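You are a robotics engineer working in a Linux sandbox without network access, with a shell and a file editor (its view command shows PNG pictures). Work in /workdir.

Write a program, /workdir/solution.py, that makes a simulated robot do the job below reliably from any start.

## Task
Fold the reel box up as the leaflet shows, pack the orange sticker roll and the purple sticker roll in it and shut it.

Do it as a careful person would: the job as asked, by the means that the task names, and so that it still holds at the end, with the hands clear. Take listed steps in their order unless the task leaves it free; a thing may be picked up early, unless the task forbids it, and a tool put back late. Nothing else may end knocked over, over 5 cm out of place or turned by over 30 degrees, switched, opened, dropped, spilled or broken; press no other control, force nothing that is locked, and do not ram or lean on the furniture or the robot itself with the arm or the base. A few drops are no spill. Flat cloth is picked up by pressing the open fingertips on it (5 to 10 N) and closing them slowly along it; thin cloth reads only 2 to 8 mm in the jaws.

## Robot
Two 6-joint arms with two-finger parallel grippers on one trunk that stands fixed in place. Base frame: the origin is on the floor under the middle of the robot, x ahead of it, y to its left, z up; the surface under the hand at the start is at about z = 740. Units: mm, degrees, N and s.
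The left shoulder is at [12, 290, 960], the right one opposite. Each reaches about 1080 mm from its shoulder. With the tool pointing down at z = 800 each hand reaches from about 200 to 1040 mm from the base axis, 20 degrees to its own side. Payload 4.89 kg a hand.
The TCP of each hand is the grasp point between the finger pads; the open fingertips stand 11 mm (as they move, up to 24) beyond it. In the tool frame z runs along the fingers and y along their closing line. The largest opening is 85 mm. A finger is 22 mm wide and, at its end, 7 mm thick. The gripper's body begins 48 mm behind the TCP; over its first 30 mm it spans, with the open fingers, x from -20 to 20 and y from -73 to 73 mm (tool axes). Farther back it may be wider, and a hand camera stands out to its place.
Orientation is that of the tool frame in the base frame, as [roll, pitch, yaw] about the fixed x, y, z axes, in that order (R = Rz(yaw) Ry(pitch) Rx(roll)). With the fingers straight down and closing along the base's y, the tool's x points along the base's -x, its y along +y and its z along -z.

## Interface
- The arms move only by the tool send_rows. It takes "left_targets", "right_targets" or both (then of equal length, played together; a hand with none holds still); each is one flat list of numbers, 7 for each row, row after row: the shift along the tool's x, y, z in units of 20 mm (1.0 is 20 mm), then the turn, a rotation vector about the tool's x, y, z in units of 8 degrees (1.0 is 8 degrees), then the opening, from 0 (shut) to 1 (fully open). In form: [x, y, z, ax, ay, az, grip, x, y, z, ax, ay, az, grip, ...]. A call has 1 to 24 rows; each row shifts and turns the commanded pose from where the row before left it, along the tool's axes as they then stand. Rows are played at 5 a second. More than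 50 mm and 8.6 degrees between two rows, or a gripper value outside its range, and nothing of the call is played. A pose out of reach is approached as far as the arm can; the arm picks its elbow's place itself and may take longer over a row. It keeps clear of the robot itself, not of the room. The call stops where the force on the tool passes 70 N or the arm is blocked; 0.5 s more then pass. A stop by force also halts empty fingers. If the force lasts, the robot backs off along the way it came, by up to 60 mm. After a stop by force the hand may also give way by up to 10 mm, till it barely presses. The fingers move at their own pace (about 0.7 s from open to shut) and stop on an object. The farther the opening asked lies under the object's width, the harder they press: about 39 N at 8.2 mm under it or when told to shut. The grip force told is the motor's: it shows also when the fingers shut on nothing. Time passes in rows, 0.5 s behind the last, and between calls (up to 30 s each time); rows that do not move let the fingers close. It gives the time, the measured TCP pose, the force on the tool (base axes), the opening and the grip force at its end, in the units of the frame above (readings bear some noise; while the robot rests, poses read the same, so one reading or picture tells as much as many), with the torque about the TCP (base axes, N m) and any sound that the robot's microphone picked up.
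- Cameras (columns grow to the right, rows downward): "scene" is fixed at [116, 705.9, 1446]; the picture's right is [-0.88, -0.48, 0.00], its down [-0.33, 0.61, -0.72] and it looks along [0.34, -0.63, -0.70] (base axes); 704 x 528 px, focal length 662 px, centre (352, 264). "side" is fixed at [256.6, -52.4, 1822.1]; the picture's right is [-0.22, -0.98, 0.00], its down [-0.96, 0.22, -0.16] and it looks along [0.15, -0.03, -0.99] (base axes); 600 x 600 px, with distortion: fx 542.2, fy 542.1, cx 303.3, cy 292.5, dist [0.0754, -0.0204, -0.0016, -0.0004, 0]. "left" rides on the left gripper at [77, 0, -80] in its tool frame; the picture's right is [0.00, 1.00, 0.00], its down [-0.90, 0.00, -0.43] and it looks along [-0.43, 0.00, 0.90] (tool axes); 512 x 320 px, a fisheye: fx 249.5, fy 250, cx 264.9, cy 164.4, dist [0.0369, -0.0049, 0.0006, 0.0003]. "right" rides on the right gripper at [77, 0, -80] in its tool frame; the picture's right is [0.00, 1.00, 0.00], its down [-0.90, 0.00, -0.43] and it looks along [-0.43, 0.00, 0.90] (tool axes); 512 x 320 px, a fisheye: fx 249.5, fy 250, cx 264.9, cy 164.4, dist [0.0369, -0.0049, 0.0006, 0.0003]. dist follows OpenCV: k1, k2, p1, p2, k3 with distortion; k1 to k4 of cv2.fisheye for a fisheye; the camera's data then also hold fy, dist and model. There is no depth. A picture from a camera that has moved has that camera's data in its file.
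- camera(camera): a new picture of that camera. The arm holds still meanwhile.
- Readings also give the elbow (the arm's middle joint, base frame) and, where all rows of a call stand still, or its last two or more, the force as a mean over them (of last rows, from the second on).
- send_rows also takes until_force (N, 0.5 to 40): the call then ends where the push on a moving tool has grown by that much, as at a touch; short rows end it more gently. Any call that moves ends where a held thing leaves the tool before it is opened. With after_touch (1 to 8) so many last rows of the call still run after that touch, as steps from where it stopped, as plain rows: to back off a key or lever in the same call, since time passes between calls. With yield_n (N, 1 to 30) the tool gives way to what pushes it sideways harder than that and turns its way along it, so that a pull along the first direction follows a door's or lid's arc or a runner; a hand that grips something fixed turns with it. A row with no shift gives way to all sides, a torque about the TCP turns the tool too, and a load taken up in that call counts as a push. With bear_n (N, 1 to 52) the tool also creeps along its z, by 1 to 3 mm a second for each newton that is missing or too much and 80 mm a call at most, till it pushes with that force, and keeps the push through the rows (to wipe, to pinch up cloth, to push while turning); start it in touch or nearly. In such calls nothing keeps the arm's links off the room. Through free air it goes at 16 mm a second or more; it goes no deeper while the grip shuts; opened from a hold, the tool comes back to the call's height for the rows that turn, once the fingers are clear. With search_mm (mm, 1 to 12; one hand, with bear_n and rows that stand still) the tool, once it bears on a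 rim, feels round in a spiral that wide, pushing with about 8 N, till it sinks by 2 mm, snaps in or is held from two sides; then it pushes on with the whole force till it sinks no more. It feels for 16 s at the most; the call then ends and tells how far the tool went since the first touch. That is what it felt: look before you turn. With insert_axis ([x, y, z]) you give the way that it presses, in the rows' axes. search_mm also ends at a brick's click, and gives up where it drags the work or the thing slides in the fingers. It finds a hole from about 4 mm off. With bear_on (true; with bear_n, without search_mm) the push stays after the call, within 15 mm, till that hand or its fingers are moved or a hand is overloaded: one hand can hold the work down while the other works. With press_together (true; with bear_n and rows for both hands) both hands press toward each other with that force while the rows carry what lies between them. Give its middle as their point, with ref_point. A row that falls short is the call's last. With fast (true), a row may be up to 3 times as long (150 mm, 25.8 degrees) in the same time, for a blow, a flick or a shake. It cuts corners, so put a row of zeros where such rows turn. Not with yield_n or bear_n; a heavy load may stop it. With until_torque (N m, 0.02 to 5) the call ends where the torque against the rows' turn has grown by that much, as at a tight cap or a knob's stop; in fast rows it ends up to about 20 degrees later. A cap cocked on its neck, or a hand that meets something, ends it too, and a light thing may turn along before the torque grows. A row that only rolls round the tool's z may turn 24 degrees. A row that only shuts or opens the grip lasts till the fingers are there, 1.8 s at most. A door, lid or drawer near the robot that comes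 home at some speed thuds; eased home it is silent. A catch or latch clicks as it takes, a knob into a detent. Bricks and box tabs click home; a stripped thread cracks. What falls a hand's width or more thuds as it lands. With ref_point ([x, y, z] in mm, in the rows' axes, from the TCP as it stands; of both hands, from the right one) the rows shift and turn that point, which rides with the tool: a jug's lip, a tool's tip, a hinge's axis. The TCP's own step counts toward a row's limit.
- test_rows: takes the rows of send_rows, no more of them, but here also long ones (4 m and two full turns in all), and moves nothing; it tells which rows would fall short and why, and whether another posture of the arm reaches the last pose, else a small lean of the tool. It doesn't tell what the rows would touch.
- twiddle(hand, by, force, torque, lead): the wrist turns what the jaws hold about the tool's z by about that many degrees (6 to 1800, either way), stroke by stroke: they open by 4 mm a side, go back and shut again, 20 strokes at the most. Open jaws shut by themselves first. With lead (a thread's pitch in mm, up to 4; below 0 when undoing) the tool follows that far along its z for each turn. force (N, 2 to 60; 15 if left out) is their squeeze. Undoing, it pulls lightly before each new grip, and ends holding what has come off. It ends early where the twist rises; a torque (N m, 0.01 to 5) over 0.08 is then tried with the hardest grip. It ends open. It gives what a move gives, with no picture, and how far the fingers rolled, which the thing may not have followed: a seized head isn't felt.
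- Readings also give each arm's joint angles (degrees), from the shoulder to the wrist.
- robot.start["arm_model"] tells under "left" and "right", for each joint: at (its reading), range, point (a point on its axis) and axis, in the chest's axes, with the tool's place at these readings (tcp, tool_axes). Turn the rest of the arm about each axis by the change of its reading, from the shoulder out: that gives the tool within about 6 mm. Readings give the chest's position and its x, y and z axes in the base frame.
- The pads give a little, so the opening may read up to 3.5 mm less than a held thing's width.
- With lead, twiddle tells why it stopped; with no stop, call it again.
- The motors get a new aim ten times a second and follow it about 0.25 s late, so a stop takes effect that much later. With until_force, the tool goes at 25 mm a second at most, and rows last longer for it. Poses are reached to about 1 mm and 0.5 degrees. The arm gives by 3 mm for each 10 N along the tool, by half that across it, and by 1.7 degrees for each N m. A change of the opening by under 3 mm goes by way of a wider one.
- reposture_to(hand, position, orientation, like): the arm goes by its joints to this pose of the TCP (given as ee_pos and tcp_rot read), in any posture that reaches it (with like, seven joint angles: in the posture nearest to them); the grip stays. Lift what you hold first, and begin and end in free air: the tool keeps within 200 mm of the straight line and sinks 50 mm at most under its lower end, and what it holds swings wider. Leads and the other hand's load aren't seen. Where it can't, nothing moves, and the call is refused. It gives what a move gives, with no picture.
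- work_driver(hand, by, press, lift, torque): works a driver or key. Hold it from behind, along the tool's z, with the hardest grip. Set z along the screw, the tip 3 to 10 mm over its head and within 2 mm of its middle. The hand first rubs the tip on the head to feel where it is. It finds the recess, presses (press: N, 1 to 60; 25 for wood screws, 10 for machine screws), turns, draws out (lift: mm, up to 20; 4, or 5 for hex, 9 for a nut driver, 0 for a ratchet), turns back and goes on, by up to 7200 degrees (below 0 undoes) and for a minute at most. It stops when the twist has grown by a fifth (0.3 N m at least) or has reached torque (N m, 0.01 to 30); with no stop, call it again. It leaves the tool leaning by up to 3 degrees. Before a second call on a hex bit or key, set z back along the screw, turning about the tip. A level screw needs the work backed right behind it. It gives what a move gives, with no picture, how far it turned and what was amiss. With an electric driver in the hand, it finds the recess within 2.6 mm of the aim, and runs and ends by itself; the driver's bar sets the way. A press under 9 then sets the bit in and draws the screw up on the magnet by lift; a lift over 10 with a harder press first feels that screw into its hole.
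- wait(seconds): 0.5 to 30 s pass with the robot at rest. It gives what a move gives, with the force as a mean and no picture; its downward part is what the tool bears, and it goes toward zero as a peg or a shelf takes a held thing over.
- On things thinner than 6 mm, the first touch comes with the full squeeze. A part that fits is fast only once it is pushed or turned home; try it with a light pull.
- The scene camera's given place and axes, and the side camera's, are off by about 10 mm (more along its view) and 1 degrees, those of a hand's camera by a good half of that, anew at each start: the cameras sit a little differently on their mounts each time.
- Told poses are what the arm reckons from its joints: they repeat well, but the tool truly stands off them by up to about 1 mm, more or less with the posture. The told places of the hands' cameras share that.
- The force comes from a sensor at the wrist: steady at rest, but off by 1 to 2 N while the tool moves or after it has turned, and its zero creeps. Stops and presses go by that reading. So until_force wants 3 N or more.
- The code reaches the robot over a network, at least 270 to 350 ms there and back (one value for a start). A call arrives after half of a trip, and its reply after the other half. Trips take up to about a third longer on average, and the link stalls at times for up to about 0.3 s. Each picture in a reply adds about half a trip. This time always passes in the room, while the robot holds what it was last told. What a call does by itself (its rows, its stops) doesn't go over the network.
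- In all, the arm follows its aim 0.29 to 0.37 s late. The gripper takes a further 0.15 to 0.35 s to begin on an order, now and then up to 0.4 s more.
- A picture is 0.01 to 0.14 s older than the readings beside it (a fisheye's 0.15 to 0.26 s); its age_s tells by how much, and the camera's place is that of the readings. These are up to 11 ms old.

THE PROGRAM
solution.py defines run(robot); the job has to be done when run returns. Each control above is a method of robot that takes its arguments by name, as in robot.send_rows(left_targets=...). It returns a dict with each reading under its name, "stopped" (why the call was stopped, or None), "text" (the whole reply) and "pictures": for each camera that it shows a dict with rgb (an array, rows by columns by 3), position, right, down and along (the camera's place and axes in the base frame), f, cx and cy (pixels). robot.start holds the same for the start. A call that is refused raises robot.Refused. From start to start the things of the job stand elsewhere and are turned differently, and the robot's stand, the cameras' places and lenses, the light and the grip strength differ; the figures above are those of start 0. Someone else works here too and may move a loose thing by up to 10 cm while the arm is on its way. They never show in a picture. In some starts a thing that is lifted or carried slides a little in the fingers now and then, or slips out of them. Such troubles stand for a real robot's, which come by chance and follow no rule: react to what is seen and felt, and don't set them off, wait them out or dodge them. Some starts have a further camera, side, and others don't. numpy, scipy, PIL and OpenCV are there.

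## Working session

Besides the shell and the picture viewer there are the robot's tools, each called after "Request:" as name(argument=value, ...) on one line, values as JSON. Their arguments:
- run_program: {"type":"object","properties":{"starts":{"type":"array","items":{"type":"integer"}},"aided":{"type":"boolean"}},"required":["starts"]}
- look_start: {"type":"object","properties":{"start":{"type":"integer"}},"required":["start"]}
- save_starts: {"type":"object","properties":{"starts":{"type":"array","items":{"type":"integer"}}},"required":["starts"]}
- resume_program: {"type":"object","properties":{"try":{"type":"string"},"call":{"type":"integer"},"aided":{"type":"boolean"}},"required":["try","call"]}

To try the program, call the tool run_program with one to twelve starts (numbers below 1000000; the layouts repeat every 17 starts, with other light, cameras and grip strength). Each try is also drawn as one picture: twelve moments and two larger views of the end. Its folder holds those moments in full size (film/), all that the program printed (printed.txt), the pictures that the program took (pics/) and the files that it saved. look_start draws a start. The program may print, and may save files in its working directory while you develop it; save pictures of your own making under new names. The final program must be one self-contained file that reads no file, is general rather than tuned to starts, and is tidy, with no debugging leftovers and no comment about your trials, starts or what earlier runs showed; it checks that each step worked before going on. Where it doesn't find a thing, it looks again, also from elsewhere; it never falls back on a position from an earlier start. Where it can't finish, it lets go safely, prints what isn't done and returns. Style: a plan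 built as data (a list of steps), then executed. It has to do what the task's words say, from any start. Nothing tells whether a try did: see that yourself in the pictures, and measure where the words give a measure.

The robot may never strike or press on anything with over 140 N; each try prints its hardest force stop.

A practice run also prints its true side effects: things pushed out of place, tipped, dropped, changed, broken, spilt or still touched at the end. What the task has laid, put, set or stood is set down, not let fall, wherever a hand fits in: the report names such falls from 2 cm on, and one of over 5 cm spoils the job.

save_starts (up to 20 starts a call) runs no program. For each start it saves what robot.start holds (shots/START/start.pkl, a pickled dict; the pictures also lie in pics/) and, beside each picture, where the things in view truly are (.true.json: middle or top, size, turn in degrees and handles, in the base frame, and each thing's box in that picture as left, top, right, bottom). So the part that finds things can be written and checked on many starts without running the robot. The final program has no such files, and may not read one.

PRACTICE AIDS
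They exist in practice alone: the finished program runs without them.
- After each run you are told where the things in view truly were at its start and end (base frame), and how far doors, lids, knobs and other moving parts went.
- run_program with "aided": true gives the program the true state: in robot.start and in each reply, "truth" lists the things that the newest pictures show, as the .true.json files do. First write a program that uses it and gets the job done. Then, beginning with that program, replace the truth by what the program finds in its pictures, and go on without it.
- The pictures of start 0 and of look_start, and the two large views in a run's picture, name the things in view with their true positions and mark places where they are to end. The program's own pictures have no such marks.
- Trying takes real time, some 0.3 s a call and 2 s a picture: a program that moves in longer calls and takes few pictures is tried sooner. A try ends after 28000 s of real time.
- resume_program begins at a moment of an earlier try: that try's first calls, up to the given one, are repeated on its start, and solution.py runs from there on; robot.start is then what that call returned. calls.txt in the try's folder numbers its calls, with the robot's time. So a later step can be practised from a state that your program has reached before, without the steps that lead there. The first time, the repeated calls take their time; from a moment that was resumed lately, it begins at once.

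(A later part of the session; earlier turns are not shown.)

Request:
run_program(starts=[615,700,701,702,704,706,708,710,712,713,714,716])

```text
start 615: the program ran to its end; ended at 837 s after 373 calls; force stops 0; side effects: none; picture: runs/093_start615/film.png
truly, at the start (base frame, mm): reel box middle [506.0, 256.0, 741.0], turned 5.0 degrees; sticker roll middle [448.0, 1.0, 750.0], turned 171.0 degrees; reel box inside top [506.0, 257.0, 743.0], turned 5.0 degrees; sticker roll middle [474.0, -110.0, 750.0], turned 41.0 degrees; reel box right back ear middle [595.0, 366.0, 741.0], turned to 0.0 degrees (shut 90.0, open 0.0); reel box right lid wing middle [577.0, 466.0, 741.0], turned to 0.0 degrees (shut 90.0, open 0.0); reel box right side middle [604.0, 263.0, 741.0], turned to -0.0 degrees (shut 90.0, open 0.0); reel box back wall middle [498.0, 358.0, 741.0], turned to -0.0 degrees (shut 90.0, open 0.0); reel box lid middle [490.0, 456.0, 741.0], turned to 0.0 degrees (shut 90.0, open 0.0); leaflet middle [846.0, 184.0, 873.0], turned -90.0 degrees; reel box right front ear middle [612.0, 159.0, 741.0], turned to -0.0 degrees (shut 90.0, open 0.0); reel box lid flap middle [482.0, 549.0, 741.0], turned to 0.0 degrees (shut 90.0, open 0.0); reel box left back ear middle [400.0, 350.0, 741.0], turned to 0.0 degrees (shut 90.0, open 0.0); reel box left lid wing middle [402.0, 452.0, 741.0], turned to 0.0 degrees (shut 90.0, open 0.0); reel box front wall middle [514.0, 153.0, 741.0], turned to -0.0 degrees (shut 90.0, open 0.0); reel box inner wall middle [519.0, 98.0, 741.0], turned to 0.0 degrees (shut 90.0, open 0.0)
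truly, at the end (base frame, mm): reel box middle [509.0, 239.0, 741.0], turned -11.0 degrees; sticker roll middle [539.0, 248.0, 753.0], turned -169.0 degrees; reel box inside top [509.0, 241.0, 743.0], turned -11.0 degrees; sticker roll middle [481.0, 232.0, 753.0], turned 30.0 degrees; reel box wall top middle [494.0, 165.0, 790.0], turned to 83.5 degrees (shut 90.0, open 0.0); reel box lid flap middle [495.0, 173.0, 769.0], turned to 86.6 degrees (shut 90.0, open 0.0); reel box lid middle [510.0, 246.0, 789.0], turned to 93.0 degrees (shut 90.0, open 0.0); reel box inner wall middle [495.0, 168.0, 767.0], turned to 95.6 degrees (shut 90.0, open 0.0); reel box front wall middle [493.0, 161.0, 766.0], turned to 89.4 degrees (shut 90.0, open 0.0); reel box left front ear middle [451.0, 173.0, 765.0], turned to 89.6 degrees (shut 90.0, open 0.0); reel box right front ear middle [537.0, 156.0, 765.0], turned to 89.6 degrees (shut 90.0, open 0.0); reel box left lid wing middle [443.0, 256.0, 771.0], turned to 95.2 degrees (shut 90.0, open 0.0); reel box right lid wing middle [577.0, 230.0, 771.0], turned to 93.5 degrees (shut 90.0, open 0.0); reel box back wall middle [524.0, 318.0, 766.0], turned to 87.4 degrees (shut 90.0, open 0.0); reel box left side middle [437.0, 253.0, 766.0], turned to 91.5 degrees (shut 90.0, open 0.0); reel box right side middle [581.0, 225.0, 766.0], turned to 91.6 degrees (shut 90.0, open 0.0)
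truly, parts that move: reel box right back ear turns from 90 (shut) to 0 (open) degrees: 0 at the start, -73.8 to 157.7 on the way, 89.5 at the end; reel box right lid wing turns from 90 (shut) to 0 (open) degrees: 0 at the start, 0 to 157.8 on the way, 93.5 at the end; reel box right side turns from 90 (shut) to 0 (open) degrees: -0 at the start, -0 to 159.3 on the way, 91.6 at the end; reel box back wall turns from 90 (shut) to 0 (open) degrees: -0 at the start, -0.1 to 90.5 on the way, 87.4 at the end; reel box lid turns from 90 (shut) to 0 (open) degrees: 0 at the start, -2.2 to 93 on the way, 93 at the end; reel box right front ear turns from 90 (shut) to 0 (open) degrees: -0 at the start, -73.8 to 159.7 on the way, 89.6 at the end; reel box lid flap turns from 90 (shut) to 0 (open) degrees: 0 at the start, 0 to 96.9 on the way, 86.6 at the end; reel box left back ear turns from 90 (shut) to 0 (open) degrees: 0 at the start, -74.7 to 155.8 on the way, 89.5 at the end
Done: find the blank and the rolls
Done: fold up the far side
Done: fold up the near side
Done: fold in the far front ear
Done: fold in the near front ear
Done: fold in the far back ear
Done: fold in the near back ear
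Done: set the far side upright
Done: set the near side upright
Done: lift the front wall off the table
Done: fold up the front wall
Done: roll the inner wall over and click its tabs in
Done: lift the back wall off the table
Done: stand the back wall up
Done: fold in the near wing
Done: fold in the far wing
Done: fold in the flap
Done: pack the orange roll
Done: pack the purple roll
Done: see that both rolls lie well in the box
Done: shut the lid
The box is folded, packed and shut.

start 700: the program ran to its end; ended at 840 s after 379 calls; force stops 0; side effects: none; picture: runs/093_start700/film.png
truly, at the start (base frame, mm): reel box middle [506.0, 256.0, 741.0], turned 5.0 degrees; sticker roll middle [448.0, 1.0, 750.0], turned 171.0 degrees; reel box inside top [506.0, 257.0, 743.0], turned 5.0 degrees; sticker roll middle [474.0, -110.0, 750.0], turned 41.0 degrees; reel box right lid wing middle [577.0, 466.0, 741.0], turned to 0.0 degrees (shut 90.0, open 0.0); reel box lid middle [490.0, 456.0, 741.0], turned to 0.0 degrees (shut 90.0, open 0.0); reel box right back ear middle [595.0, 366.0, 741.0], turned to 0.0 degrees (shut 90.0, open 0.0); reel box lid flap middle [482.0, 549.0, 741.0], turned to 0.0 degrees (shut 90.0, open 0.0); reel box back wall middle [498.0, 358.0, 741.0], turned to -0.0 degrees (shut 90.0, open 0.0); reel box left lid wing middle [402.0, 452.0, 741.0], turned to 0.0 degrees (shut 90.0, open 0.0); reel box left back ear middle [400.0, 350.0, 741.0], turned to 0.0 degrees (shut 90.0, open 0.0); reel box right side middle [604.0, 263.0, 741.0], turned to -0.0 degrees (shut 90.0, open 0.0); reel box inner wall middle [519.0, 98.0, 741.0], turned to 0.0 degrees (shut 90.0, open 0.0); reel box left side middle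 [408.0, 248.0, 741.0], turned to -0.0 degrees (shut 90.0, open 0.0); reel box wall top middle [516.0, 125.0, 741.0], turned to -0.0 degrees (shut 90.0, open 0.0); reel box right front ear middle [612.0, 159.0, 741.0], turned to -0.0 degrees (shut 90.0, open 0.0)
truly, at the end (base frame, mm): reel box middle [496.0, 237.0, 741.0], turned -7.0 degrees; sticker roll middle [524.0, 246.0, 753.0], turned -166.0 degrees; reel box inside top [496.0, 239.0, 743.0], turned -7.0 degrees; sticker roll middle [468.0, 228.0, 753.0], turned 33.0 degrees; reel box wall top middle [486.0, 162.0, 790.0], turned to 85.2 degrees (shut 90.0, open 0.0); reel box lid flap middle [487.0, 170.0, 769.0], turned to 86.8 degrees (shut 90.0, open 0.0); reel box lid middle [497.0, 244.0, 789.0], turned to 92.8 degrees (shut 90.0, open 0.0); reel box inner wall middle [486.0, 166.0, 766.0], turned to 94.0 degrees (shut 90.0, open 0.0); reel box front wall middle [485.0, 158.0, 766.0], turned to 89.4 degrees (shut 90.0, open 0.0); reel box left front ear middle [442.0, 168.0, 765.0], turned to 89.6 degrees (shut 90.0, open 0.0); reel box right front ear middle [530.0, 156.0, 765.0], turned to 89.6 degrees (shut 90.0, open 0.0); reel box right lid wing middle [563.0, 232.0, 771.0], turned to 96.9 degrees (shut 90.0, open 0.0); reel box left lid wing middle [429.0, 250.0, 771.0], turned to 95.4 degrees (shut 90.0, open 0.0); reel box back wall middle [506.0, 317.0, 766.0], turned to 87.4 degrees (shut 90.0, open 0.0); reel box left side middle [422.0, 247.0, 766.0], turned to 90.5 degrees (shut 90.0, open 0.0); reel box right side middle [568.0, 228.0, 766.0], turned to 91.6 degrees (shut 90.0, open 0.0)
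truly, parts that move: reel box right lid wing turns from 90 (shut) to 0 (open) degrees: 0 at the start, 0 to 163.1 on the way, 96.9 at the end; reel box lid turns from 90 (shut) to 0 (open) degrees: 0 at the start, -2.3 to 92.8 on the way, 92.8 at the end; reel box right back ear turns from 90 (shut) to 0 (open) degrees: 0 at the start, -75.4 to 156.9 on the way, 89.5 at the end; reel box lid flap turns from 90 (shut) to 0 (open) degrees: 0 at the start, 0 to 101.1 on the way, 86.8 at the end; reel box back wall turns from 90 (shut) to 0 (open) degrees: -0 at the start, -0.1 to 90.6 on the way, 87.4 at the end; reel box left lid wing turns from 90 (shut) to 0 (open) degrees: 0 at the start, 0 to 160.6 on the way, 95.4 at the end; reel box left back ear turns from 90 (shut) to 0 (open) degrees: 0 at the start, -76.1 to 159.7 on the way, 89.4 at the end; reel box right side turns from 90 (shut) to 0 (open) degrees: -0 at the start, -0 to 159.8 on the way, 91.6 at the end
Done: find the blank and the rolls
Done: fold up the far side
Done: fold up the near side
Done: fold in the far front ear
Done: fold in the near front ear
Done: fold in the far back ear
Done: fold in the near back ear
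Done: set the far side upright
Done: set the near side upright
Done: lift the front wall off the table
Done: fold up the front wall
Done: roll the inner wall over and click its tabs in
Done: lift the back wall off the table
Done: stand the back wall up
Done: fold in the near wing
Done: fold in the far wing
Done: fold in the flap
Done: pack the orange roll
Done: pack the purple roll
Done: see that both rolls lie well in the box
Done: shut the lid
The box is folded, packed and shut.

start 701: the program ran to its end; ended at 831 s after 384 calls; force stops 0; side effects: none; picture: runs/093_start701/film.png
truly, at the start (base frame, mm): reel box middle [730.0, 169.0, 741.0], turned -62.0 degrees; sticker roll middle [498.0, -54.0, 750.0], turned 141.0 degrees; reel box inside top [731.0, 170.0, 743.0], turned -62.0 degrees; sticker roll middle [636.0, -109.0, 750.0], turned 105.0 degrees; reel box left front ear middle [591.0, 205.0, 741.0], turned to -0.0 degrees (shut 90.0, open 0.0); reel box left side middle [683.0, 256.0, 741.0], turned to -0.0 degrees (shut 90.0, open 0.0); reel box wall top middle [615.0, 107.0, 741.0], turned to -0.0 degrees (shut 90.0, open 0.0); reel box front wall middle [639.0, 120.0, 741.0], turned to -0.0 degrees (shut 90.0, open 0.0); reel box inner wall middle [591.0, 94.0, 741.0], turned to 0.0 degrees (shut 90.0, open 0.0); reel box left back ear middle [773.0, 304.0, 741.0], turned to 0.0 degrees (shut 90.0, open 0.0); reel box right front ear middle [684.0, 33.0, 741.0], turned to -0.0 degrees (shut 90.0, open 0.0); reel box back wall middle [821.0, 218.0, 741.0], turned to -0.0 degrees (shut 90.0, open 0.0); reel box right side middle [777.0, 83.0, 741.0], turned to -0.0 degrees (shut 90.0, open 0.0)
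truly, at the end (base frame, mm): reel box middle [650.0, 129.0, 741.0], turned -28.0 degrees; sticker roll middle [681.0, 128.0, 753.0], turned 115.0 degrees; reel box inside top [651.0, 130.0, 743.0], turned -28.0 degrees; sticker roll middle [621.0, 132.0, 753.0], turned 77.0 degrees; reel box wall top middle [614.0, 62.0, 790.0], turned to 84.4 degrees (shut 90.0, open 0.0); reel box lid middle [654.0, 135.0, 789.0], turned to 92.9 degrees (shut 90.0, open 0.0); reel box lid flap middle [618.0, 69.0, 769.0], turned to 86.8 degrees (shut 90.0, open 0.0); reel box inner wall middle [616.0, 65.0, 766.0], turned to 94.7 degrees (shut 90.0, open 0.0); reel box front wall middle [613.0, 59.0, 766.0], turned to 89.4 degrees (shut 90.0, open 0.0); reel box left front ear middle [575.0, 83.0, 765.0], turned to 89.6 degrees (shut 90.0, open 0.0); reel box right front ear middle [653.0, 41.0, 765.0], turned to 89.6 degrees (shut 90.0, open 0.0); reel box left lid wing middle [593.0, 164.0, 771.0], turned to 96.9 degrees (shut 90.0, open 0.0); reel box right lid wing middle [712.0, 100.0, 771.0], turned to 94.5 degrees (shut 90.0, open 0.0); reel box left side middle [586.0, 163.0, 766.0], turned to 91.2 degrees (shut 90.0, open 0.0); reel box back wall middle [688.0, 199.0, 766.0], turned to 87.4 degrees (shut 90.0, open 0.0); reel box right side middle [715.0, 94.0, 766.0], turned to 91.5 degrees (shut 90.0, open 0.0)
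truly, parts that move: reel box left front ear turns from 90 (shut) to 0 (open) degrees: -0 at the start, -72.7 to 158.3 on the way, 89.6 at the end; reel box left side turns from 90 (shut) to 0 (open) degrees: -0 at the start, -0 to 159 on the way, 91.2 at the end; reel box wall top turns from 90 (shut) to 0 (open) degrees: -0 at the start, -0.3 to 98.5 on the way, 84.4 at the end; reel box front wall turns from 90 (shut) to 0 (open) degrees: -0 at the start, -0.1 to 91 on the way, 89.4 at the end; reel box inner wall turns from 90 (shut) to 0 (open) degrees: 0 at the start, 0 to 108.9 on the way, 94.7 at the end; reel box left back ear turns from 90 (shut) to 0 (open) degrees: 0 at the start, -72.6 to 158.7 on the way, 89.5 at the end; reel box right front ear turns from 90 (shut) to 0 (open) degrees: -0 at the start, -71.8 to 156 on the way, 89.6 at the end; reel box back wall turns from 90 (shut) to 0 (open) degrees: -0 at the start, -0.8 to 90.6 on the way, 87.4 at the end
Done: find the blank and the rolls
Done: fold up the far side
Done: fold up the near side
Done: fold in the far back ear
Done: fold in the near back ear
Done: fold in the far front ear
Done: fold in the near front ear
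Done: set the far side upright
Done: set the near side upright
Done: lift the front wall off the table
Done: fold up the front wall
Done: roll the inner wall over and click its tabs in
Done: lift the back wall off the table
Done: stand the back wall up
Done: fold in the far wing
Done: fold in the near wing
Done: fold in the flap
Done: pack the orange roll
Done: pack the purple roll
Done: see that both rolls lie well in the box
Done: shut the lid
The box is folded, packed and shut.

start 702: the program ran to its end; ended at 832 s after 373 calls; force stops 0; side effects: none; picture: runs/093_start702/film.png
truly, at the start (base frame, mm): reel box middle [696.0, 158.0, 741.0], turned -41.0 degrees; sticker roll middle [451.0, 8.0, 750.0], turned 138.0 degrees; reel box inside top [697.0, 159.0, 743.0], turned -41.0 degrees; sticker roll middle [745.0, -85.0, 750.0], turned -108.0 degrees; reel box left lid wing middle [764.0, 370.0, 741.0], turned to 0.0 degrees (shut 90.0, open 0.0); reel box left back ear middle [689.0, 300.0, 741.0], turned to 0.0 degrees (shut 90.0, open 0.0); reel box lid middle [828.0, 310.0, 741.0], turned to 0.0 degrees (shut 90.0, open 0.0); reel box right front ear middle [702.0, 14.0, 741.0], turned to -0.0 degrees (shut 90.0, open 0.0); reel box left side middle [622.0, 222.0, 741.0], turned to -0.0 degrees (shut 90.0, open 0.0); reel box back wall middle [764.0, 236.0, 741.0], turned to -0.0 degrees (shut 90.0, open 0.0); reel box lid flap middle [889.0, 381.0, 741.0], turned to 0.0 degrees (shut 90.0, open 0.0); reel box inner wall middle [593.0, 39.0, 741.0], turned to 0.0 degrees (shut 90.0, open 0.0); reel box wall top middle [611.0, 59.0, 741.0], turned to -0.0 degrees (shut 90.0, open 0.0); leaflet middle [1034.0, -67.0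, 873.0], turned -125.0 degrees; reel box front wall middle [629.0, 80.0, 741.0], turned to -0.0 degrees (shut 90.0, open 0.0); reel box right lid wing middle [896.0, 255.0, 741.0], turned to 0.0 degrees (shut 90.0, open 0.0)
truly, at the end (base frame, mm): reel box middle [650.0, 131.0, 741.0], turned -28.0 degrees; sticker roll middle [681.0, 131.0, 753.0], turned 111.0 degrees; reel box inside top [651.0, 132.0, 743.0], turned -28.0 degrees; sticker roll middle [622.0, 136.0, 753.0], turned -136.0 degrees; reel box wall top middle [614.0, 64.0, 790.0], turned to 84.7 degrees (shut 90.0, open 0.0); reel box lid flap middle [618.0, 71.0, 770.0], turned to 87.1 degrees (shut 90.0, open 0.0); reel box lid middle [653.0, 137.0, 790.0], turned to 92.5 degrees (shut 90.0, open 0.0); reel box inner wall middle [616.0, 67.0, 766.0], turned to 94.4 degrees (shut 90.0, open 0.0); reel box front wall middle [613.0, 61.0, 766.0], turned to 89.4 degrees (shut 90.0, open 0.0); reel box left front ear middle [575.0, 85.0, 765.0], turned to 89.6 degrees (shut 90.0, open 0.0); reel box right front ear middle [653.0, 43.0, 765.0], turned to 89.6 degrees (shut 90.0, open 0.0); reel box left lid wing middle [592.0, 167.0, 771.0], turned to 95.1 degrees (shut 90.0, open 0.0); reel box right lid wing middle [712.0, 102.0, 771.0], turned to 94.9 degrees (shut 90.0, open 0.0); reel box left side middle [585.0, 166.0, 766.0], turned to 91.5 degrees (shut 90.0, open 0.0); reel box back wall middle [688.0, 202.0, 766.0], turned to 87.4 degrees (shut 90.0, open 0.0); reel box right side middle [715.0, 96.0, 766.0], turned to 91.5 degrees (shut 90.0, open 0.0)
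truly, parts that move: reel box left lid wing turns from 90 (shut) to 0 (open) degrees: 0 at the start, 0 to 160.4 on the way, 95.1 at the end; reel box left back ear turns from 90 (shut) to 0 (open) degrees: 0 at the start, -74.3 to 158.6 on the way, 89.5 at the end; reel box lid turns from 90 (shut) to 0 (open) degrees: 0 at the start, -2.4 to 92.5 on the way, 92.5 at the end; reel box right front ear turns from 90 (shut) to 0 (open) degrees: -0 at the start, -72.7 to 158.7 on the way, 89.6 at the end; reel box left side turns from 90 (shut) to 0 (open) degrees: -0 at the start, -0 to 159.5 on the way, 91.5 at the end; reel box back wall turns from 90 (shut) to 0 (open) degrees: -0 at the start, -0.1 to 90.6 on the way, 87.4 at the end; reel box lid flap turns from 90 (shut) to 0 (open) degrees: 0 at the start, 0 to 98.2 on the way, 87.1 at the end; reel box inner wall turns from 90 (shut) to 0 (open) degrees: 0 at the start, 0 to 108.8 on the way, 94.4 at the end
Done: find the blank and the rolls
Done: fold up the far side
Done: fold up the near side
Done: fold in the far front ear
Done: fold in the near front ear
Done: fold in the far back ear
Done: fold in the near back ear
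Done: set the far side upright
Done: set the near side upright
Done: lift the front wall off the table
Done: fold up the front wall
Done: roll the inner wall over and click its tabs in
Done: lift the back wall off the table
Done: stand the back wall up
Done: fold in the far wing
Done: fold in the near wing
Done: fold in the flap
Done: pack the orange roll
Done: pack the purple roll
Done: see that both rolls lie well in the box
Done: shut the lid
The box is folded, packed and shut.

start 704: the program ran to its end; ended at 782 s after 354 calls; force stops 0; side effects: none; picture: runs/093_start704/film.png
truly, at the start (base frame, mm): reel box middle [437.0, 64.0, 741.0], turned 9.0 degrees; sticker roll middle [389.0, -202.0, 750.0], turned 72.0 degrees; reel box inside top [437.0, 65.0, 743.0], turned 9.0 degrees; sticker roll middle [595.0, -358.0, 750.0], turned 42.0 degrees; reel box right side middle [534.0, 79.0, 741.0], turned to -0.0 degrees (shut 90.0, open 0.0); reel box right back ear middle [519.0, 180.0, 741.0], turned to 0.0 degrees (shut 90.0, open 0.0); reel box right front ear middle [550.0, -25.0, 741.0], turned to -0.0 degrees (shut 90.0, open 0.0); reel box back wall middle [422.0, 166.0, 741.0], turned to -0.0 degrees (shut 90.0, open 0.0); reel box front wall middle [453.0, -38.0, 741.0], turned to -0.0 degrees (shut 90.0, open 0.0); reel box wall top middle [457.0, -65.0, 741.0], turned to -0.0 degrees (shut 90.0, open 0.0); reel box right lid wing middle [493.0, 279.0, 741.0], turned to 0.0 degrees (shut 90.0, open 0.0); reel box inner wall middle [462.0, -92.0, 741.0], turned to 0.0 degrees (shut 90.0, open 0.0); reel box left side middle [340.0, 49.0, 741.0], turned to -0.0 degrees (shut 90.0, open 0.0); leaflet middle [830.0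, -30.0, 873.0], turned -86.0 degrees; reel box lid middle [407.0, 263.0, 741.0], turned to 0.0 degrees (shut 90.0, open 0.0); reel box left back ear middle [325.0, 150.0, 741.0], turned to 0.0 degrees (shut 90.0, open 0.0)
truly, at the end (base frame, mm): reel box middle [444.0, 65.0, 741.0], turned 8.0 degrees; sticker roll middle [467.0, 80.0, 753.0], turned 81.0 degrees; reel box inside top [443.0, 67.0, 743.0], turned 8.0 degrees; sticker roll middle [417.0, 47.0, 753.0], turned 49.0 degrees; reel box wall top middle [454.0, -10.0, 790.0], turned to 89.4 degrees (shut 90.0, open 0.0); reel box lid flap middle [453.0, -2.0, 768.0], turned to 86.5 degrees (shut 90.0, open 0.0); reel box lid middle [443.0, 72.0, 789.0], turned to 93.2 degrees (shut 90.0, open 0.0); reel box front wall middle [454.0, -13.0, 766.0], turned to 89.4 degrees (shut 90.0, open 0.0); reel box inner wall middle [454.0, -6.0, 766.0], turned to 89.7 degrees (shut 90.0, open 0.0); reel box right front ear middle [498.0, -4.0, 765.0], turned to 89.6 degrees (shut 90.0, open 0.0); reel box left front ear middle [410.0, -16.0, 765.0], turned to 89.6 degrees (shut 90.0, open 0.0); reel box right lid wing middle [510.0, 79.0, 770.0], turned to 95.1 degrees (shut 90.0, open 0.0); reel box left lid wing middle [376.0, 60.0, 770.0], turned to 97.0 degrees (shut 90.0, open 0.0); reel box back wall middle [433.0, 145.0, 766.0], turned to 87.4 degrees (shut 90.0, open 0.0); reel box right side middle [516.0, 75.0, 766.0], turned to 91.5 degrees (shut 90.0, open 0.0); reel box left side middle [371.0, 55.0, 766.0], turned to 91.5 degrees (shut 90.0, open 0.0)
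truly, parts that move: reel box right side turns from 90 (shut) to 0 (open) degrees: -0 at the start, -0 to 159.3 on the way, 91.5 at the end; reel box right back ear turns from 90 (shut) to 0 (open) degrees: 0 at the start, -73.8 to 157 on the way, 89.5 at the end; reel box right front ear turns from 90 (shut) to 0 (open) degrees: -0 at the start, -73.8 to 155.7 on the way, 89.6 at the end; reel box back wall turns from 90 (shut) to 0 (open) degrees: -0 at the start, -0.2 to 90.6 on the way, 87.4 at the end; reel box front wall turns from 90 (shut) to 0 (open) degrees: -0 at the start, -0.7 to 90.8 on the way, 89.4 at the end; reel box wall top turns from 90 (shut) to 0 (open) degrees: -0 at the start, -0.4 to 93.3 on the way, 89.4 at the end; reel box right lid wing turns from 90 (shut) to 0 (open) degrees: 0 at the start, -0.4 to 160.3 on the way, 95.1 at the end; reel box inner wall turns from 90 (shut) to 0 (open) degrees: 0 at the start, 0 to 108.7 on the way, 89.7 at the end
Done: find the blank and the rolls
Done: fold up the far side
Done: fold up the near side
Done: fold in the far front ear
Done: fold in the near front ear
Done: fold in the far back ear
Done: fold in the near back ear
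Done: set the far side upright
Done: set the near side upright
Done: lift the front wall off the table
Done: fold up the front wall
Done: roll the inner wall over and click its tabs in
Done: lift the back wall off the table
Done: stand the back wall up
Done: fold in the far wing
Done: fold in the near wing
Done: fold in the flap
Done: pack the orange roll
Done: pack the purple roll
Done: see that both rolls lie well in the box
Done: shut the lid
The box is folded, packed and shut.

start 706: the program ran to its end; ended at 844 s after 378 calls; force stops 0; side effects: none; picture: runs/093_start706/film.png
truly, at the start (base frame, mm): reel box middle [406.0, 164.0, 741.0], turned 23.0 degrees; sticker roll middle [410.0, -84.0, 750.0], turned 114.0 degrees; reel box inside top [405.0, 165.0, 743.0], turned 23.0 degrees; sticker roll middle [499.0, -171.0, 750.0], turned 121.0 degrees; leaflet middle [787.0, 222.0, 873.0], turned -85.0 degrees; reel box inner wall middle [468.0, 19.0, 741.0], turned to -0.0 degrees (shut 90.0, open 0.0); reel box right back ear middle [456.0, 297.0, 741.0], turned to 0.0 degrees (shut 90.0, open 0.0); reel box wall top middle [457.0, 44.0, 741.0], turned to -0.0 degrees (shut 90.0, open 0.0); reel box right side middle [496.0, 202.0, 741.0], turned to -0.0 degrees (shut 90.0, open 0.0); reel box right front ear middle [537.0, 106.0, 741.0], turned to -0.0 degrees (shut 90.0, open 0.0); reel box front wall middle [446.0, 69.0, 741.0], turned to -0.0 degrees (shut 90.0, open 0.0); reel box right lid wing middle [407.0, 386.0, 741.0], turned to 0.0 degrees (shut 90.0, open 0.0); reel box left front ear middle [357.0, 29.0, 741.0], turned to -0.0 degrees (shut 90.0, open 0.0); reel box back wall middle [366.0, 259.0, 741.0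], turned to -0.0 degrees (shut 90.0, open 0.0)
truly, at the end (base frame, mm): reel box middle [463.0, 169.0, 741.0], turned 9.0 degrees; sticker roll middle [488.0, 189.0, 753.0], turned 122.0 degrees; reel box inside top [463.0, 171.0, 743.0], turned 9.0 degrees; sticker roll middle [440.0, 157.0, 753.0], turned 129.0 degrees; reel box wall top middle [475.0, 94.0, 790.0], turned to 88.8 degrees (shut 90.0, open 0.0); reel box lid middle [462.0, 176.0, 789.0], turned to 93.1 degrees (shut 90.0, open 0.0); reel box lid flap middle [474.0, 103.0, 769.0], turned to 86.5 degrees (shut 90.0, open 0.0); reel box front wall middle [476.0, 91.0, 766.0], turned to 89.4 degrees (shut 90.0, open 0.0); reel box inner wall middle [475.0, 98.0, 766.0], turned to 90.4 degrees (shut 90.0, open 0.0); reel box left front ear middle [432.0, 87.0, 765.0], turned to 89.6 degrees (shut 90.0, open 0.0); reel box right front ear middle [519.0, 101.0, 765.0], turned to 89.6 degrees (shut 90.0, open 0.0); reel box left lid wing middle [397.0, 163.0, 771.0], turned to 97.6 degrees (shut 90.0, open 0.0); reel box right lid wing middle [530.0, 184.0, 770.0], turned to 95.0 degrees (shut 90.0, open 0.0); reel box back wall middle [451.0, 249.0, 766.0], turned to 87.4 degrees (shut 90.0, open 0.0); reel box left side middle [391.0, 158.0, 766.0], turned to 91.5 degrees (shut 90.0, open 0.0); reel box right side middle [536.0, 181.0, 766.0], turned to 91.5 degrees (shut 90.0, open 0.0)
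truly, parts that move: reel box inner wall turns from 90 (shut) to 0 (open) degrees: -0 at the start, -0 to 108.8 on the way, 90.4 at the end; reel box right back ear turns from 90 (shut) to 0 (open) degrees: 0 at the start, -75.2 to 157.7 on the way, 89.5 at the end; reel box wall top turns from 90 (shut) to 0 (open) degrees: -0 at the start, -0.3 to 98.2 on the way, 88.8 at the end; reel box right side turns from 90 (shut) to 0 (open) degrees: -0 at the start, -0 to 159.8 on the way, 91.5 at the end; reel box right front ear turns from 90 (shut) to 0 (open) degrees: -0 at the start, -75.3 to 159.7 on the way, 89.6 at the end; reel box front wall turns from 90 (shut) to 0 (open) degrees: -0 at the start, -0.6 to 91 on the way, 89.4 at the end; reel box right lid wing turns from 90 (shut) to 0 (open) degrees: 0 at the start, 0 to 160.2 on the way, 95 at the end; reel box left front ear turns from 90 (shut) to 0 (open) degrees: -0 at the start, -74.8 to 158.8 on the way, 89.6 at the end
Done: find the blank and the rolls
Done: fold up the far side
Done: fold up the near side
Done: fold in the far front ear
Done: fold in the near front ear
Done: fold in the far back ear
Done: fold in the near back ear
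Done: set the far side upright
Done: set the near side upright
Done: lift the front wall off the table
Done: fold up the front wall
Done: roll the inner wall over and click its tabs in
Done: lift the back wall off the table
Done: stand the back wall up
Done: fold in the far wing
Done: fold in the near wing
Done: fold in the flap
Done: pack the orange roll
Done: pack the purple roll
Done: see that both rolls lie well in the box
Done: shut the lid
The box is folded, packed and shut.

start 708: the program ran to its end; ended at 861 s after 387 calls; force stops 0; side effects: none; picture: runs/093_start708/film.png
truly, at the start (base frame, mm): reel box middle [397.0, 118.0, 741.0], turned -9.0 degrees; sticker roll middle [419.0, -134.0, 750.0], turned 21.0 degrees; reel box inside top [397.0, 119.0, 743.0], turned -9.0 degrees; sticker roll middle [613.0, -18.0, 750.0], turned 22.0 degrees; leaflet middle [705.0, 260.0, 873.0], turned -100.0 degrees; reel box right lid wing middle [517.0, 305.0, 741.0], turned to 0.0 degrees (shut 90.0, open 0.0); reel box right back ear middle [510.0, 203.0, 741.0], turned to 0.0 degrees (shut 90.0, open 0.0); reel box lid flap middle [445.0, 408.0, 741.0], turned to 0.0 degrees (shut 90.0, open 0.0); reel box lid middle [430.0, 316.0, 741.0], turned to 0.0 degrees (shut 90.0, open 0.0); reel box back wall middle [414.0, 219.0, 741.0], turned to -0.0 degrees (shut 90.0, open 0.0); reel box right side middle [494.0, 101.0, 741.0], turned to -0.0 degrees (shut 90.0, open 0.0); reel box left lid wing middle [344.0, 334.0, 741.0], turned to 0.0 degrees (shut 90.0, open 0.0)
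truly, at the end (base frame, mm): reel box middle [406.0, 90.0, 741.0], turned -1.0 degrees; sticker roll middle [434.0, 104.0, 753.0], turned 20.0 degrees; reel box inside top [406.0, 92.0, 743.0], turned -1.0 degrees; sticker roll middle [379.0, 79.0, 753.0], turned -9.0 degrees; reel box wall top middle [405.0, 14.0, 790.0], turned to 89.6 degrees (shut 90.0, open 0.0); reel box lid flap middle [405.0, 22.0, 769.0], turned to 86.8 degrees (shut 90.0, open 0.0); reel box lid middle [406.0, 97.0, 789.0], turned to 92.8 degrees (shut 90.0, open 0.0); reel box front wall middle [405.0, 10.0, 766.0], turned to 89.4 degrees (shut 90.0, open 0.0); reel box inner wall middle [405.0, 18.0, 766.0], turned to 89.5 degrees (shut 90.0, open 0.0); reel box left front ear middle [360.0, 15.0, 765.0], turned to 89.6 degrees (shut 90.0, open 0.0); reel box right front ear middle [449.0, 13.0, 765.0], turned to 89.6 degrees (shut 90.0, open 0.0); reel box left lid wing middle [339.0, 95.0, 771.0], turned to 97.9 degrees (shut 90.0, open 0.0); reel box right lid wing middle [474.0, 93.0, 771.0], turned to 96.8 degrees (shut 90.0, open 0.0); reel box back wall middle [408.0, 170.0, 766.0], turned to 87.4 degrees (shut 90.0, open 0.0); reel box left side middle [333.0, 91.0, 766.0], turned to 90.9 degrees (shut 90.0, open 0.0); reel box right side middle [480.0, 88.0, 766.0], turned to 91.5 degrees (shut 90.0, open 0.0)
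truly, parts that move: reel box right lid wing turns from 90 (shut) to 0 (open) degrees: 0 at the start, 0 to 162.8 on the way, 96.8 at the end; reel box right back ear turns from 90 (shut) to 0 (open) degrees: 0 at the start, -74.5 to 158.4 on the way, 89.5 at the end; reel box lid flap turns from 90 (shut) to 0 (open) degrees: 0 at the start, 0 to 101.7 on the way, 86.8 at the end; reel box lid turns from 90 (shut) to 0 (open) degrees: 0 at the start, -2.3 to 92.8 on the way, 92.8 at the end; reel box back wall turns from 90 (shut) to 0 (open) degrees: -0 at the start, -0.2 to 90.6 on the way, 87.4 at the end; reel box right side turns from 90 (shut) to 0 (open) degrees: -0 at the start, -0 to 159.6 on the way, 91.5 at the end; reel box left lid wing turns from 90 (shut) to 0 (open) degrees: 0 at the start, 0 to 164.7 on the way, 97.9 at the end; reel box left back ear turns from 90 (shut) to 0 (open) degrees: 0 at the start, -76.2 to 157.6 on the way, 89.5 at the end
Done: find the blank and the rolls
Done: fold up the near side
Done: fold up the far side
Done: fold in the far front ear
Done: fold in the near front ear
Done: fold in the far back ear
Done: fold in the near back ear
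Done: set the far side upright
Done: set the near side upright
Done: lift the front wall off the table
Done: fold up the front wall
Done: roll the inner wall over and click its tabs in
Done: lift the back wall off the table
Done: stand the back wall up
Done: fold in the near wing
Done: fold in the far wing
Done: fold in the flap
Done: pack the orange roll
Done: pack the purple roll
Done: see that both rolls lie well in the box
Done: shut the lid
The box is folded, packed and shut.

start 710: the program ran to its end; ended at 816 s after 370 calls; force stops 0; side effects: none; picture: runs/093_start710/film.png
truly, at the start (base frame, mm): reel box middle [349.0, 150.0, 741.0], turned -12.0 degrees; sticker roll middle [357.0, -207.0, 750.0], turned 62.0 degrees; reel box inside top [350.0, 151.0, 743.0], turned -12.0 degrees; sticker roll middle [677.0, -59.0, 750.0], turned -40.0 degrees; leaflet middle [756.0, 256.0, 873.0], turned -87.0 degrees; reel box right lid wing middle [478.0, 331.0, 741.0], turned to 0.0 degrees (shut 90.0, open 0.0); reel box right back ear middle [467.0, 229.0, 741.0], turned to 0.0 degrees (shut 90.0, open 0.0); reel box lid middle [392.0, 346.0, 741.0], turned to 0.0 degrees (shut 90.0, open 0.0); reel box lid flap middle [411.0, 438.0, 741.0], turned to 0.0 degrees (shut 90.0, open 0.0); reel box back wall middle [371.0, 251.0, 741.0], turned to -0.0 degrees (shut 90.0, open 0.0); reel box right side middle [445.0, 129.0, 741.0], turned to -0.0 degrees (shut 90.0, open 0.0); reel box left lid wing middle [306.0, 368.0, 741.0], turned to 0.0 degrees (shut 90.0, open 0.0); reel box right front ear middle [423.0, 26.0, 741.0], turned to -0.0 degrees (shut 90.0, open 0.0)
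truly, at the end (base frame, mm): reel box middle [418.0, 100.0, 741.0], turned -19.0 degrees; sticker roll middle [447.0, 103.0, 753.0], turned 44.0 degrees; reel box inside top [418.0, 102.0, 743.0], turned -19.0 degrees; sticker roll middle [389.0, 96.0, 753.0], turned -58.0 degrees; reel box wall top middle [393.0, 28.0, 790.0], turned to 88.6 degrees (shut 90.0, open 0.0); reel box lid middle [420.0, 107.0, 788.0], turned to 93.8 degrees (shut 90.0, open 0.0); reel box front wall middle [392.0, 25.0, 766.0], turned to 89.4 degrees (shut 90.0, open 0.0); reel box lid flap middle [396.0, 36.0, 767.0], turned to 85.9 degrees (shut 90.0, open 0.0); reel box inner wall middle [395.0, 32.0, 766.0], turned to 90.5 degrees (shut 90.0, open 0.0); reel box left front ear middle [351.0, 42.0, 765.0], turned to 89.6 degrees (shut 90.0, open 0.0); reel box right front ear middle [435.0, 14.0, 765.0], turned to 89.6 degrees (shut 90.0, open 0.0); reel box left lid wing middle [355.0, 126.0, 769.0], turned to 95.3 degrees (shut 90.0, open 0.0); reel box right lid wing middle [483.0, 83.0, 770.0], turned to 97.1 degrees (shut 90.0, open 0.0); reel box back wall middle [443.0, 176.0, 766.0], turned to 87.5 degrees (shut 90.0, open 0.0); reel box left side middle [348.0, 124.0, 766.0], turned to 90.6 degrees (shut 90.0, open 0.0); reel box right side middle [487.0, 77.0, 766.0], turned to 91.5 degrees (shut 90.0, open 0.0)
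truly, parts that move: reel box right lid wing turns from 90 (shut) to 0 (open) degrees: 0 at the start, 0 to 163.7 on the way, 97.1 at the end; reel box right back ear turns from 90 (shut) to 0 (open) degrees: 0 at the start, -75.5 to 154.9 on the way, 89.5 at the end; reel box lid turns from 90 (shut) to 0 (open) degrees: 0 at the start, -2.2 to 93.8 on the way, 93.8 at the end; reel box lid flap turns from 90 (shut) to 0 (open) degrees: 0 at the start, 0 to 99.9 on the way, 85.9 at the end; reel box back wall turns from 90 (shut) to 0 (open) degrees: -0 at the start, -0.1 to 90.6 on the way, 87.5 at the end; reel box right side turns from 90 (shut) to 0 (open) degrees: -0 at the start, -0 to 159.9 on the way, 91.5 at the end; reel box left lid wing turns from 90 (shut) to 0 (open) degrees: 0 at the start, 0 to 160.6 on the way, 95.3 at the end; reel box right front ear turns from 90 (shut) to 0 (open) degrees: -0 at the start, -75.6 to 155.6 on the way, 89.6 at the end
Done: find the blank and the rolls
Done: fold up the far side
Done: fold up the near side
Done: fold in the far front ear
Done: fold in the near front ear
Done: fold in the far back ear
Done: fold in the near back ear
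Done: set the far side upright
Done: set the near side upright
Done: lift the front wall off the table
Done: fold up the front wall
Done: roll the inner wall over and click its tabs in
Done: lift the back wall off the table
Done: stand the back wall up
Done: fold in the far wing
Done: fold in the near wing
Done: fold in the flap
Done: pack the orange roll
Done: pack the purple roll
Done: see that both rolls lie well in the box
Done: shut the lid
The box is folded, packed and shut.

start 712: the program ran to its end; ended at 814 s after 371 calls; force stops 0; side effects: none; picture: runs/093_start712/film.png
truly, at the start (base frame, mm): reel box middle [427.0, 147.0, 741.0], turned -8.0 degrees; sticker roll middle [384.0, -98.0, 750.0], turned -111.0 degrees; reel box inside top [427.0, 149.0, 743.0], turned -8.0 degrees; sticker roll middle [556.0, -262.0, 750.0], turned 59.0 degrees; reel box right back ear middle [538.0, 236.0, 741.0], turned to 0.0 degrees (shut 90.0, open 0.0); reel box right lid wing middle [542.0, 338.0, 741.0], turned to 0.0 degrees (shut 90.0, open 0.0); reel box lid middle [454.0, 347.0, 741.0], turned to 0.0 degrees (shut 90.0, open 0.0); reel box back wall middle [441.0, 250.0, 741.0], turned to -0.0 degrees (shut 90.0, open 0.0); reel box right side middle [524.0, 134.0, 741.0], turned to -0.0 degrees (shut 90.0, open 0.0); leaflet middle [770.0, -35.0, 873.0], turned -87.0 degrees; reel box lid flap middle [467.0, 439.0, 741.0], turned to 0.0 degrees (shut 90.0, open 0.0); reel box left lid wing middle [368.0, 362.0, 741.0], turned to 0.0 degrees (shut 90.0, open 0.0); reel box left back ear middle [344.0, 263.0, 741.0], turned to 0.0 degrees (shut 90.0, open 0.0); reel box right front ear middle [509.0, 30.0, 741.0],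 turned to -0.0 degrees (shut 90.0, open 0.0); reel box left side middle [329.0, 161.0, 741.0], turned to -0.0 degrees (shut 90.0, open 0.0); reel box front wall middle [412.0, 45.0, 741.0], turned to -0.0 degrees (shut 90.0, open 0.0)
truly, at the end (base frame, mm): reel box middle [448.0, 140.0, 741.0], turned -9.0 degrees; sticker roll middle [477.0, 149.0, 753.0], turned -118.0 degrees; reel box inside top [448.0, 142.0, 743.0], turned -9.0 degrees; sticker roll middle [420.0, 133.0, 753.0], turned 51.0 degrees; reel box wall top middle [436.0, 65.0, 790.0], turned to 86.5 degrees (shut 90.0, open 0.0); reel box lid flap middle [438.0, 73.0, 772.0], turned to 87.5 degrees (shut 90.0, open 0.0); reel box lid middle [449.0, 147.0, 790.0], turned to 92.0 degrees (shut 90.0, open 0.0); reel box front wall middle [436.0, 62.0, 766.0], turned to 89.4 degrees (shut 90.0, open 0.0); reel box inner wall middle [437.0, 69.0, 766.0], turned to 92.6 degrees (shut 90.0, open 0.0); reel box left front ear middle [393.0, 72.0, 765.0], turned to 89.6 degrees (shut 90.0, open 0.0); reel box right front ear middle [480.0, 59.0, 765.0], turned to 89.6 degrees (shut 90.0, open 0.0); reel box left lid wing middle [382.0, 154.0, 772.0], turned to 96.3 degrees (shut 90.0, open 0.0); reel box right lid wing middle [516.0, 134.0, 772.0], turned to 94.2 degrees (shut 90.0, open 0.0); reel box left side middle [375.0, 151.0, 766.0], turned to 91.5 degrees (shut 90.0, open 0.0); reel box right side middle [520.0, 129.0, 766.0], turned to 91.6 degrees (shut 90.0, open 0.0); reel box back wall middle [460.0, 220.0, 766.0], turned to 87.3 degrees (shut 90.0, open 0.0)
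truly, parts that move: reel box right back ear turns from 90 (shut) to 0 (open) degrees: 0 at the start, -74.4 to 157.9 on the way, 89.5 at the end; reel box right lid wing turns from 90 (shut) to 0 (open) degrees: 0 at the start, 0 to 158.7 on the way, 94.2 at the end; reel box lid turns from 90 (shut) to 0 (open) degrees: 0 at the start, -2.2 to 92 on the way, 92 at the end; reel box back wall turns from 90 (shut) to 0 (open) degrees: -0 at the start, -0.1 to 90.6 on the way, 87.3 at the end; reel box right side turns from 90 (shut) to 0 (open) degrees: -0 at the start, -0 to 159.5 on the way, 91.6 at the end; reel box lid flap turns from 90 (shut) to 0 (open) degrees: 0 at the start, 0 to 101.7 on the way, 87.5 at the end; reel box left lid wing turns from 90 (shut) to 0 (open) degrees: 0 at the start, 0 to 162.1 on the way, 96.3 at the end; reel box left back ear turns from 90 (shut) to 0 (open) degrees: 0 at the start, -75.2 to 158.5 on the way, 89.5 at the end
Done: find the blank and the rolls
Done: fold up the far side
Done: fold up the near side
Done: fold in the far front ear
Done: fold in the near front ear
Done: fold in the far back ear
Done: fold in the near back ear
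Done: set the far side upright
Done: set the near side upright
Done: lift the front wall off the table
Done: fold up the front wall
Done: roll the inner wall over and click its tabs in
Done: lift the back wall off the table
Done: stand the back wall up
Done: fold in the far wing
Done: fold in the near wing
Done: fold in the flap
Done: pack the orange roll
Done: pack the purple roll
Done: see that both rolls lie well in the box
Done: shut the lid
The box is folded, packed and shut.

start 713: the program ran to its end; ended at 850 s after 384 calls; force stops 0; side effects: none; picture: runs/093_start713/film.png
truly, at the start (base frame, mm): reel box middle [402.0, 170.0, 741.0], turned -25.0 degrees; sticker roll middle [304.0, -164.0, 750.0], turned 114.0 degrees; reel box inside top [403.0, 172.0, 743.0], turned -25.0 degrees; sticker roll middle [474.0, -121.0, 750.0], turned -122.0 degrees; reel box right lid wing middle [567.0, 319.0, 741.0], turned to 0.0 degrees (shut 90.0, open 0.0); reel box lid middle [485.0, 353.0, 741.0], turned to 0.0 degrees (shut 90.0, open 0.0); reel box lid flap middle [524.0, 438.0, 741.0], turned to 0.0 degrees (shut 90.0, open 0.0); leaflet middle [696.0, 169.0, 873.0], turned -105.0 degrees; reel box back wall middle [445.0, 264.0, 741.0], turned to -0.0 degrees (shut 90.0, open 0.0); reel box left lid wing middle [407.0, 392.0, 741.0], turned to 0.0 degrees (shut 90.0, open 0.0); reel box right back ear middle [534.0, 223.0, 741.0], turned to 0.0 degrees (shut 90.0, open 0.0); reel box left back ear middle [355.0, 304.0, 741.0], turned to 0.0 degrees (shut 90.0, open 0.0); reel box right side middle [491.0, 129.0, 741.0], turned to -0.0 degrees (shut 90.0, open 0.0); reel box right front ear middle [447.0, 34.0, 741.0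], turned to -0.0 degrees (shut 90.0, open 0.0); reel box left side middle [312.0, 211.0, 741.0], turned to -0.0 degrees (shut 90.0, open 0.0); reel box inner wall middle [336.0, 26.0, 741.0], turned to 0.0 degrees (shut 90.0, open 0.0)
truly, at the end (base frame, mm): reel box middle [393.0, 104.0, 741.0], turned -10.0 degrees; sticker roll middle [423.0, 113.0, 753.0], turned 104.0 degrees; reel box inside top [394.0, 105.0, 743.0], turned -10.0 degrees; sticker roll middle [364.0, 97.0, 753.0], turned -132.0 degrees; reel box wall top middle [380.0, 29.0, 790.0], turned to 90.3 degrees (shut 90.0, open 0.0); reel box lid flap middle [382.0, 37.0, 768.0], turned to 86.5 degrees (shut 90.0, open 0.0); reel box lid middle [394.0, 111.0, 789.0], turned to 93.2 degrees (shut 90.0, open 0.0); reel box front wall middle [380.0, 25.0, 766.0], turned to 89.4 degrees (shut 90.0, open 0.0); reel box inner wall middle [381.0, 32.0, 766.0], turned to 88.9 degrees (shut 90.0, open 0.0); reel box left front ear middle [337.0, 36.0, 765.0], turned to 89.6 degrees (shut 90.0, open 0.0); reel box right front ear middle [424.0, 21.0, 765.0], turned to 89.6 degrees (shut 90.0, open 0.0); reel box left lid wing middle [328.0, 119.0, 770.0], turned to 98.1 degrees (shut 90.0, open 0.0); reel box right lid wing middle [460.0, 96.0, 770.0], turned to 96.5 degrees (shut 90.0, open 0.0); reel box back wall middle [407.0, 183.0, 766.0], turned to 87.4 degrees (shut 90.0, open 0.0); reel box left side middle [321.0, 116.0, 766.0], turned to 91.5 degrees (shut 90.0, open 0.0); reel box right side middle [465.0, 91.0, 766.0], turned to 91.6 degrees (shut 90.0, open 0.0)
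truly, parts that move: reel box right lid wing turns from 90 (shut) to 0 (open) degrees: 0 at the start, 0 to 162.5 on the way, 96.5 at the end; reel box lid turns from 90 (shut) to 0 (open) degrees: 0 at the start, -2.8 to 93.2 on the way, 93.2 at the end; reel box lid flap turns from 90 (shut) to 0 (open) degrees: 0 at the start, 0 to 100.4 on the way, 86.5 at the end; reel box back wall turns from 90 (shut) to 0 (open) degrees: -0 at the start, -0.1 to 90.5 on the way, 87.4 at the end; reel box left lid wing turns from 90 (shut) to 0 (open) degrees: 0 at the start, -0.9 to 165.2 on the way, 98.1 at the end; reel box right back ear turns from 90 (shut) to 0 (open) degrees: 0 at the start, -74.7 to 156.4 on the way, 89.5 at the end; reel box left back ear turns from 90 (shut) to 0 (open) degrees: 0 at the start, -75 to 156.7 on the way, 89.5 at the end; reel box right side turns from 90 (shut) to 0 (open) degrees: -0 at the start, -0 to 159.6 on the way, 91.6 at the end
Done: find the blank and the rolls
Done: fold up the far side
Done: fold up the near side
Done: fold in the far front ear
Done: fold in the near front ear
Done: fold in the near back ear
Done: fold in the far back ear
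Done: set the far side upright
Done: set the near side upright
Done: lift the front wall off the table
Done: fold up the front wall
Done: roll the inner wall over and click its tabs in
Done: lift the back wall off the table
Done: stand the back wall up
Done: fold in the near wing
Done: fold in the far wing
Done: fold in the flap
Done: pack the orange roll
Done: pack the purple roll
Done: see that both rolls lie well in the box
Done: shut the lid
The box is folded, packed and shut.

start 714: the program ran to its end; ended at 845 s after 387 calls; force stops 0; side effects: none; picture: runs/093_start714/film.png
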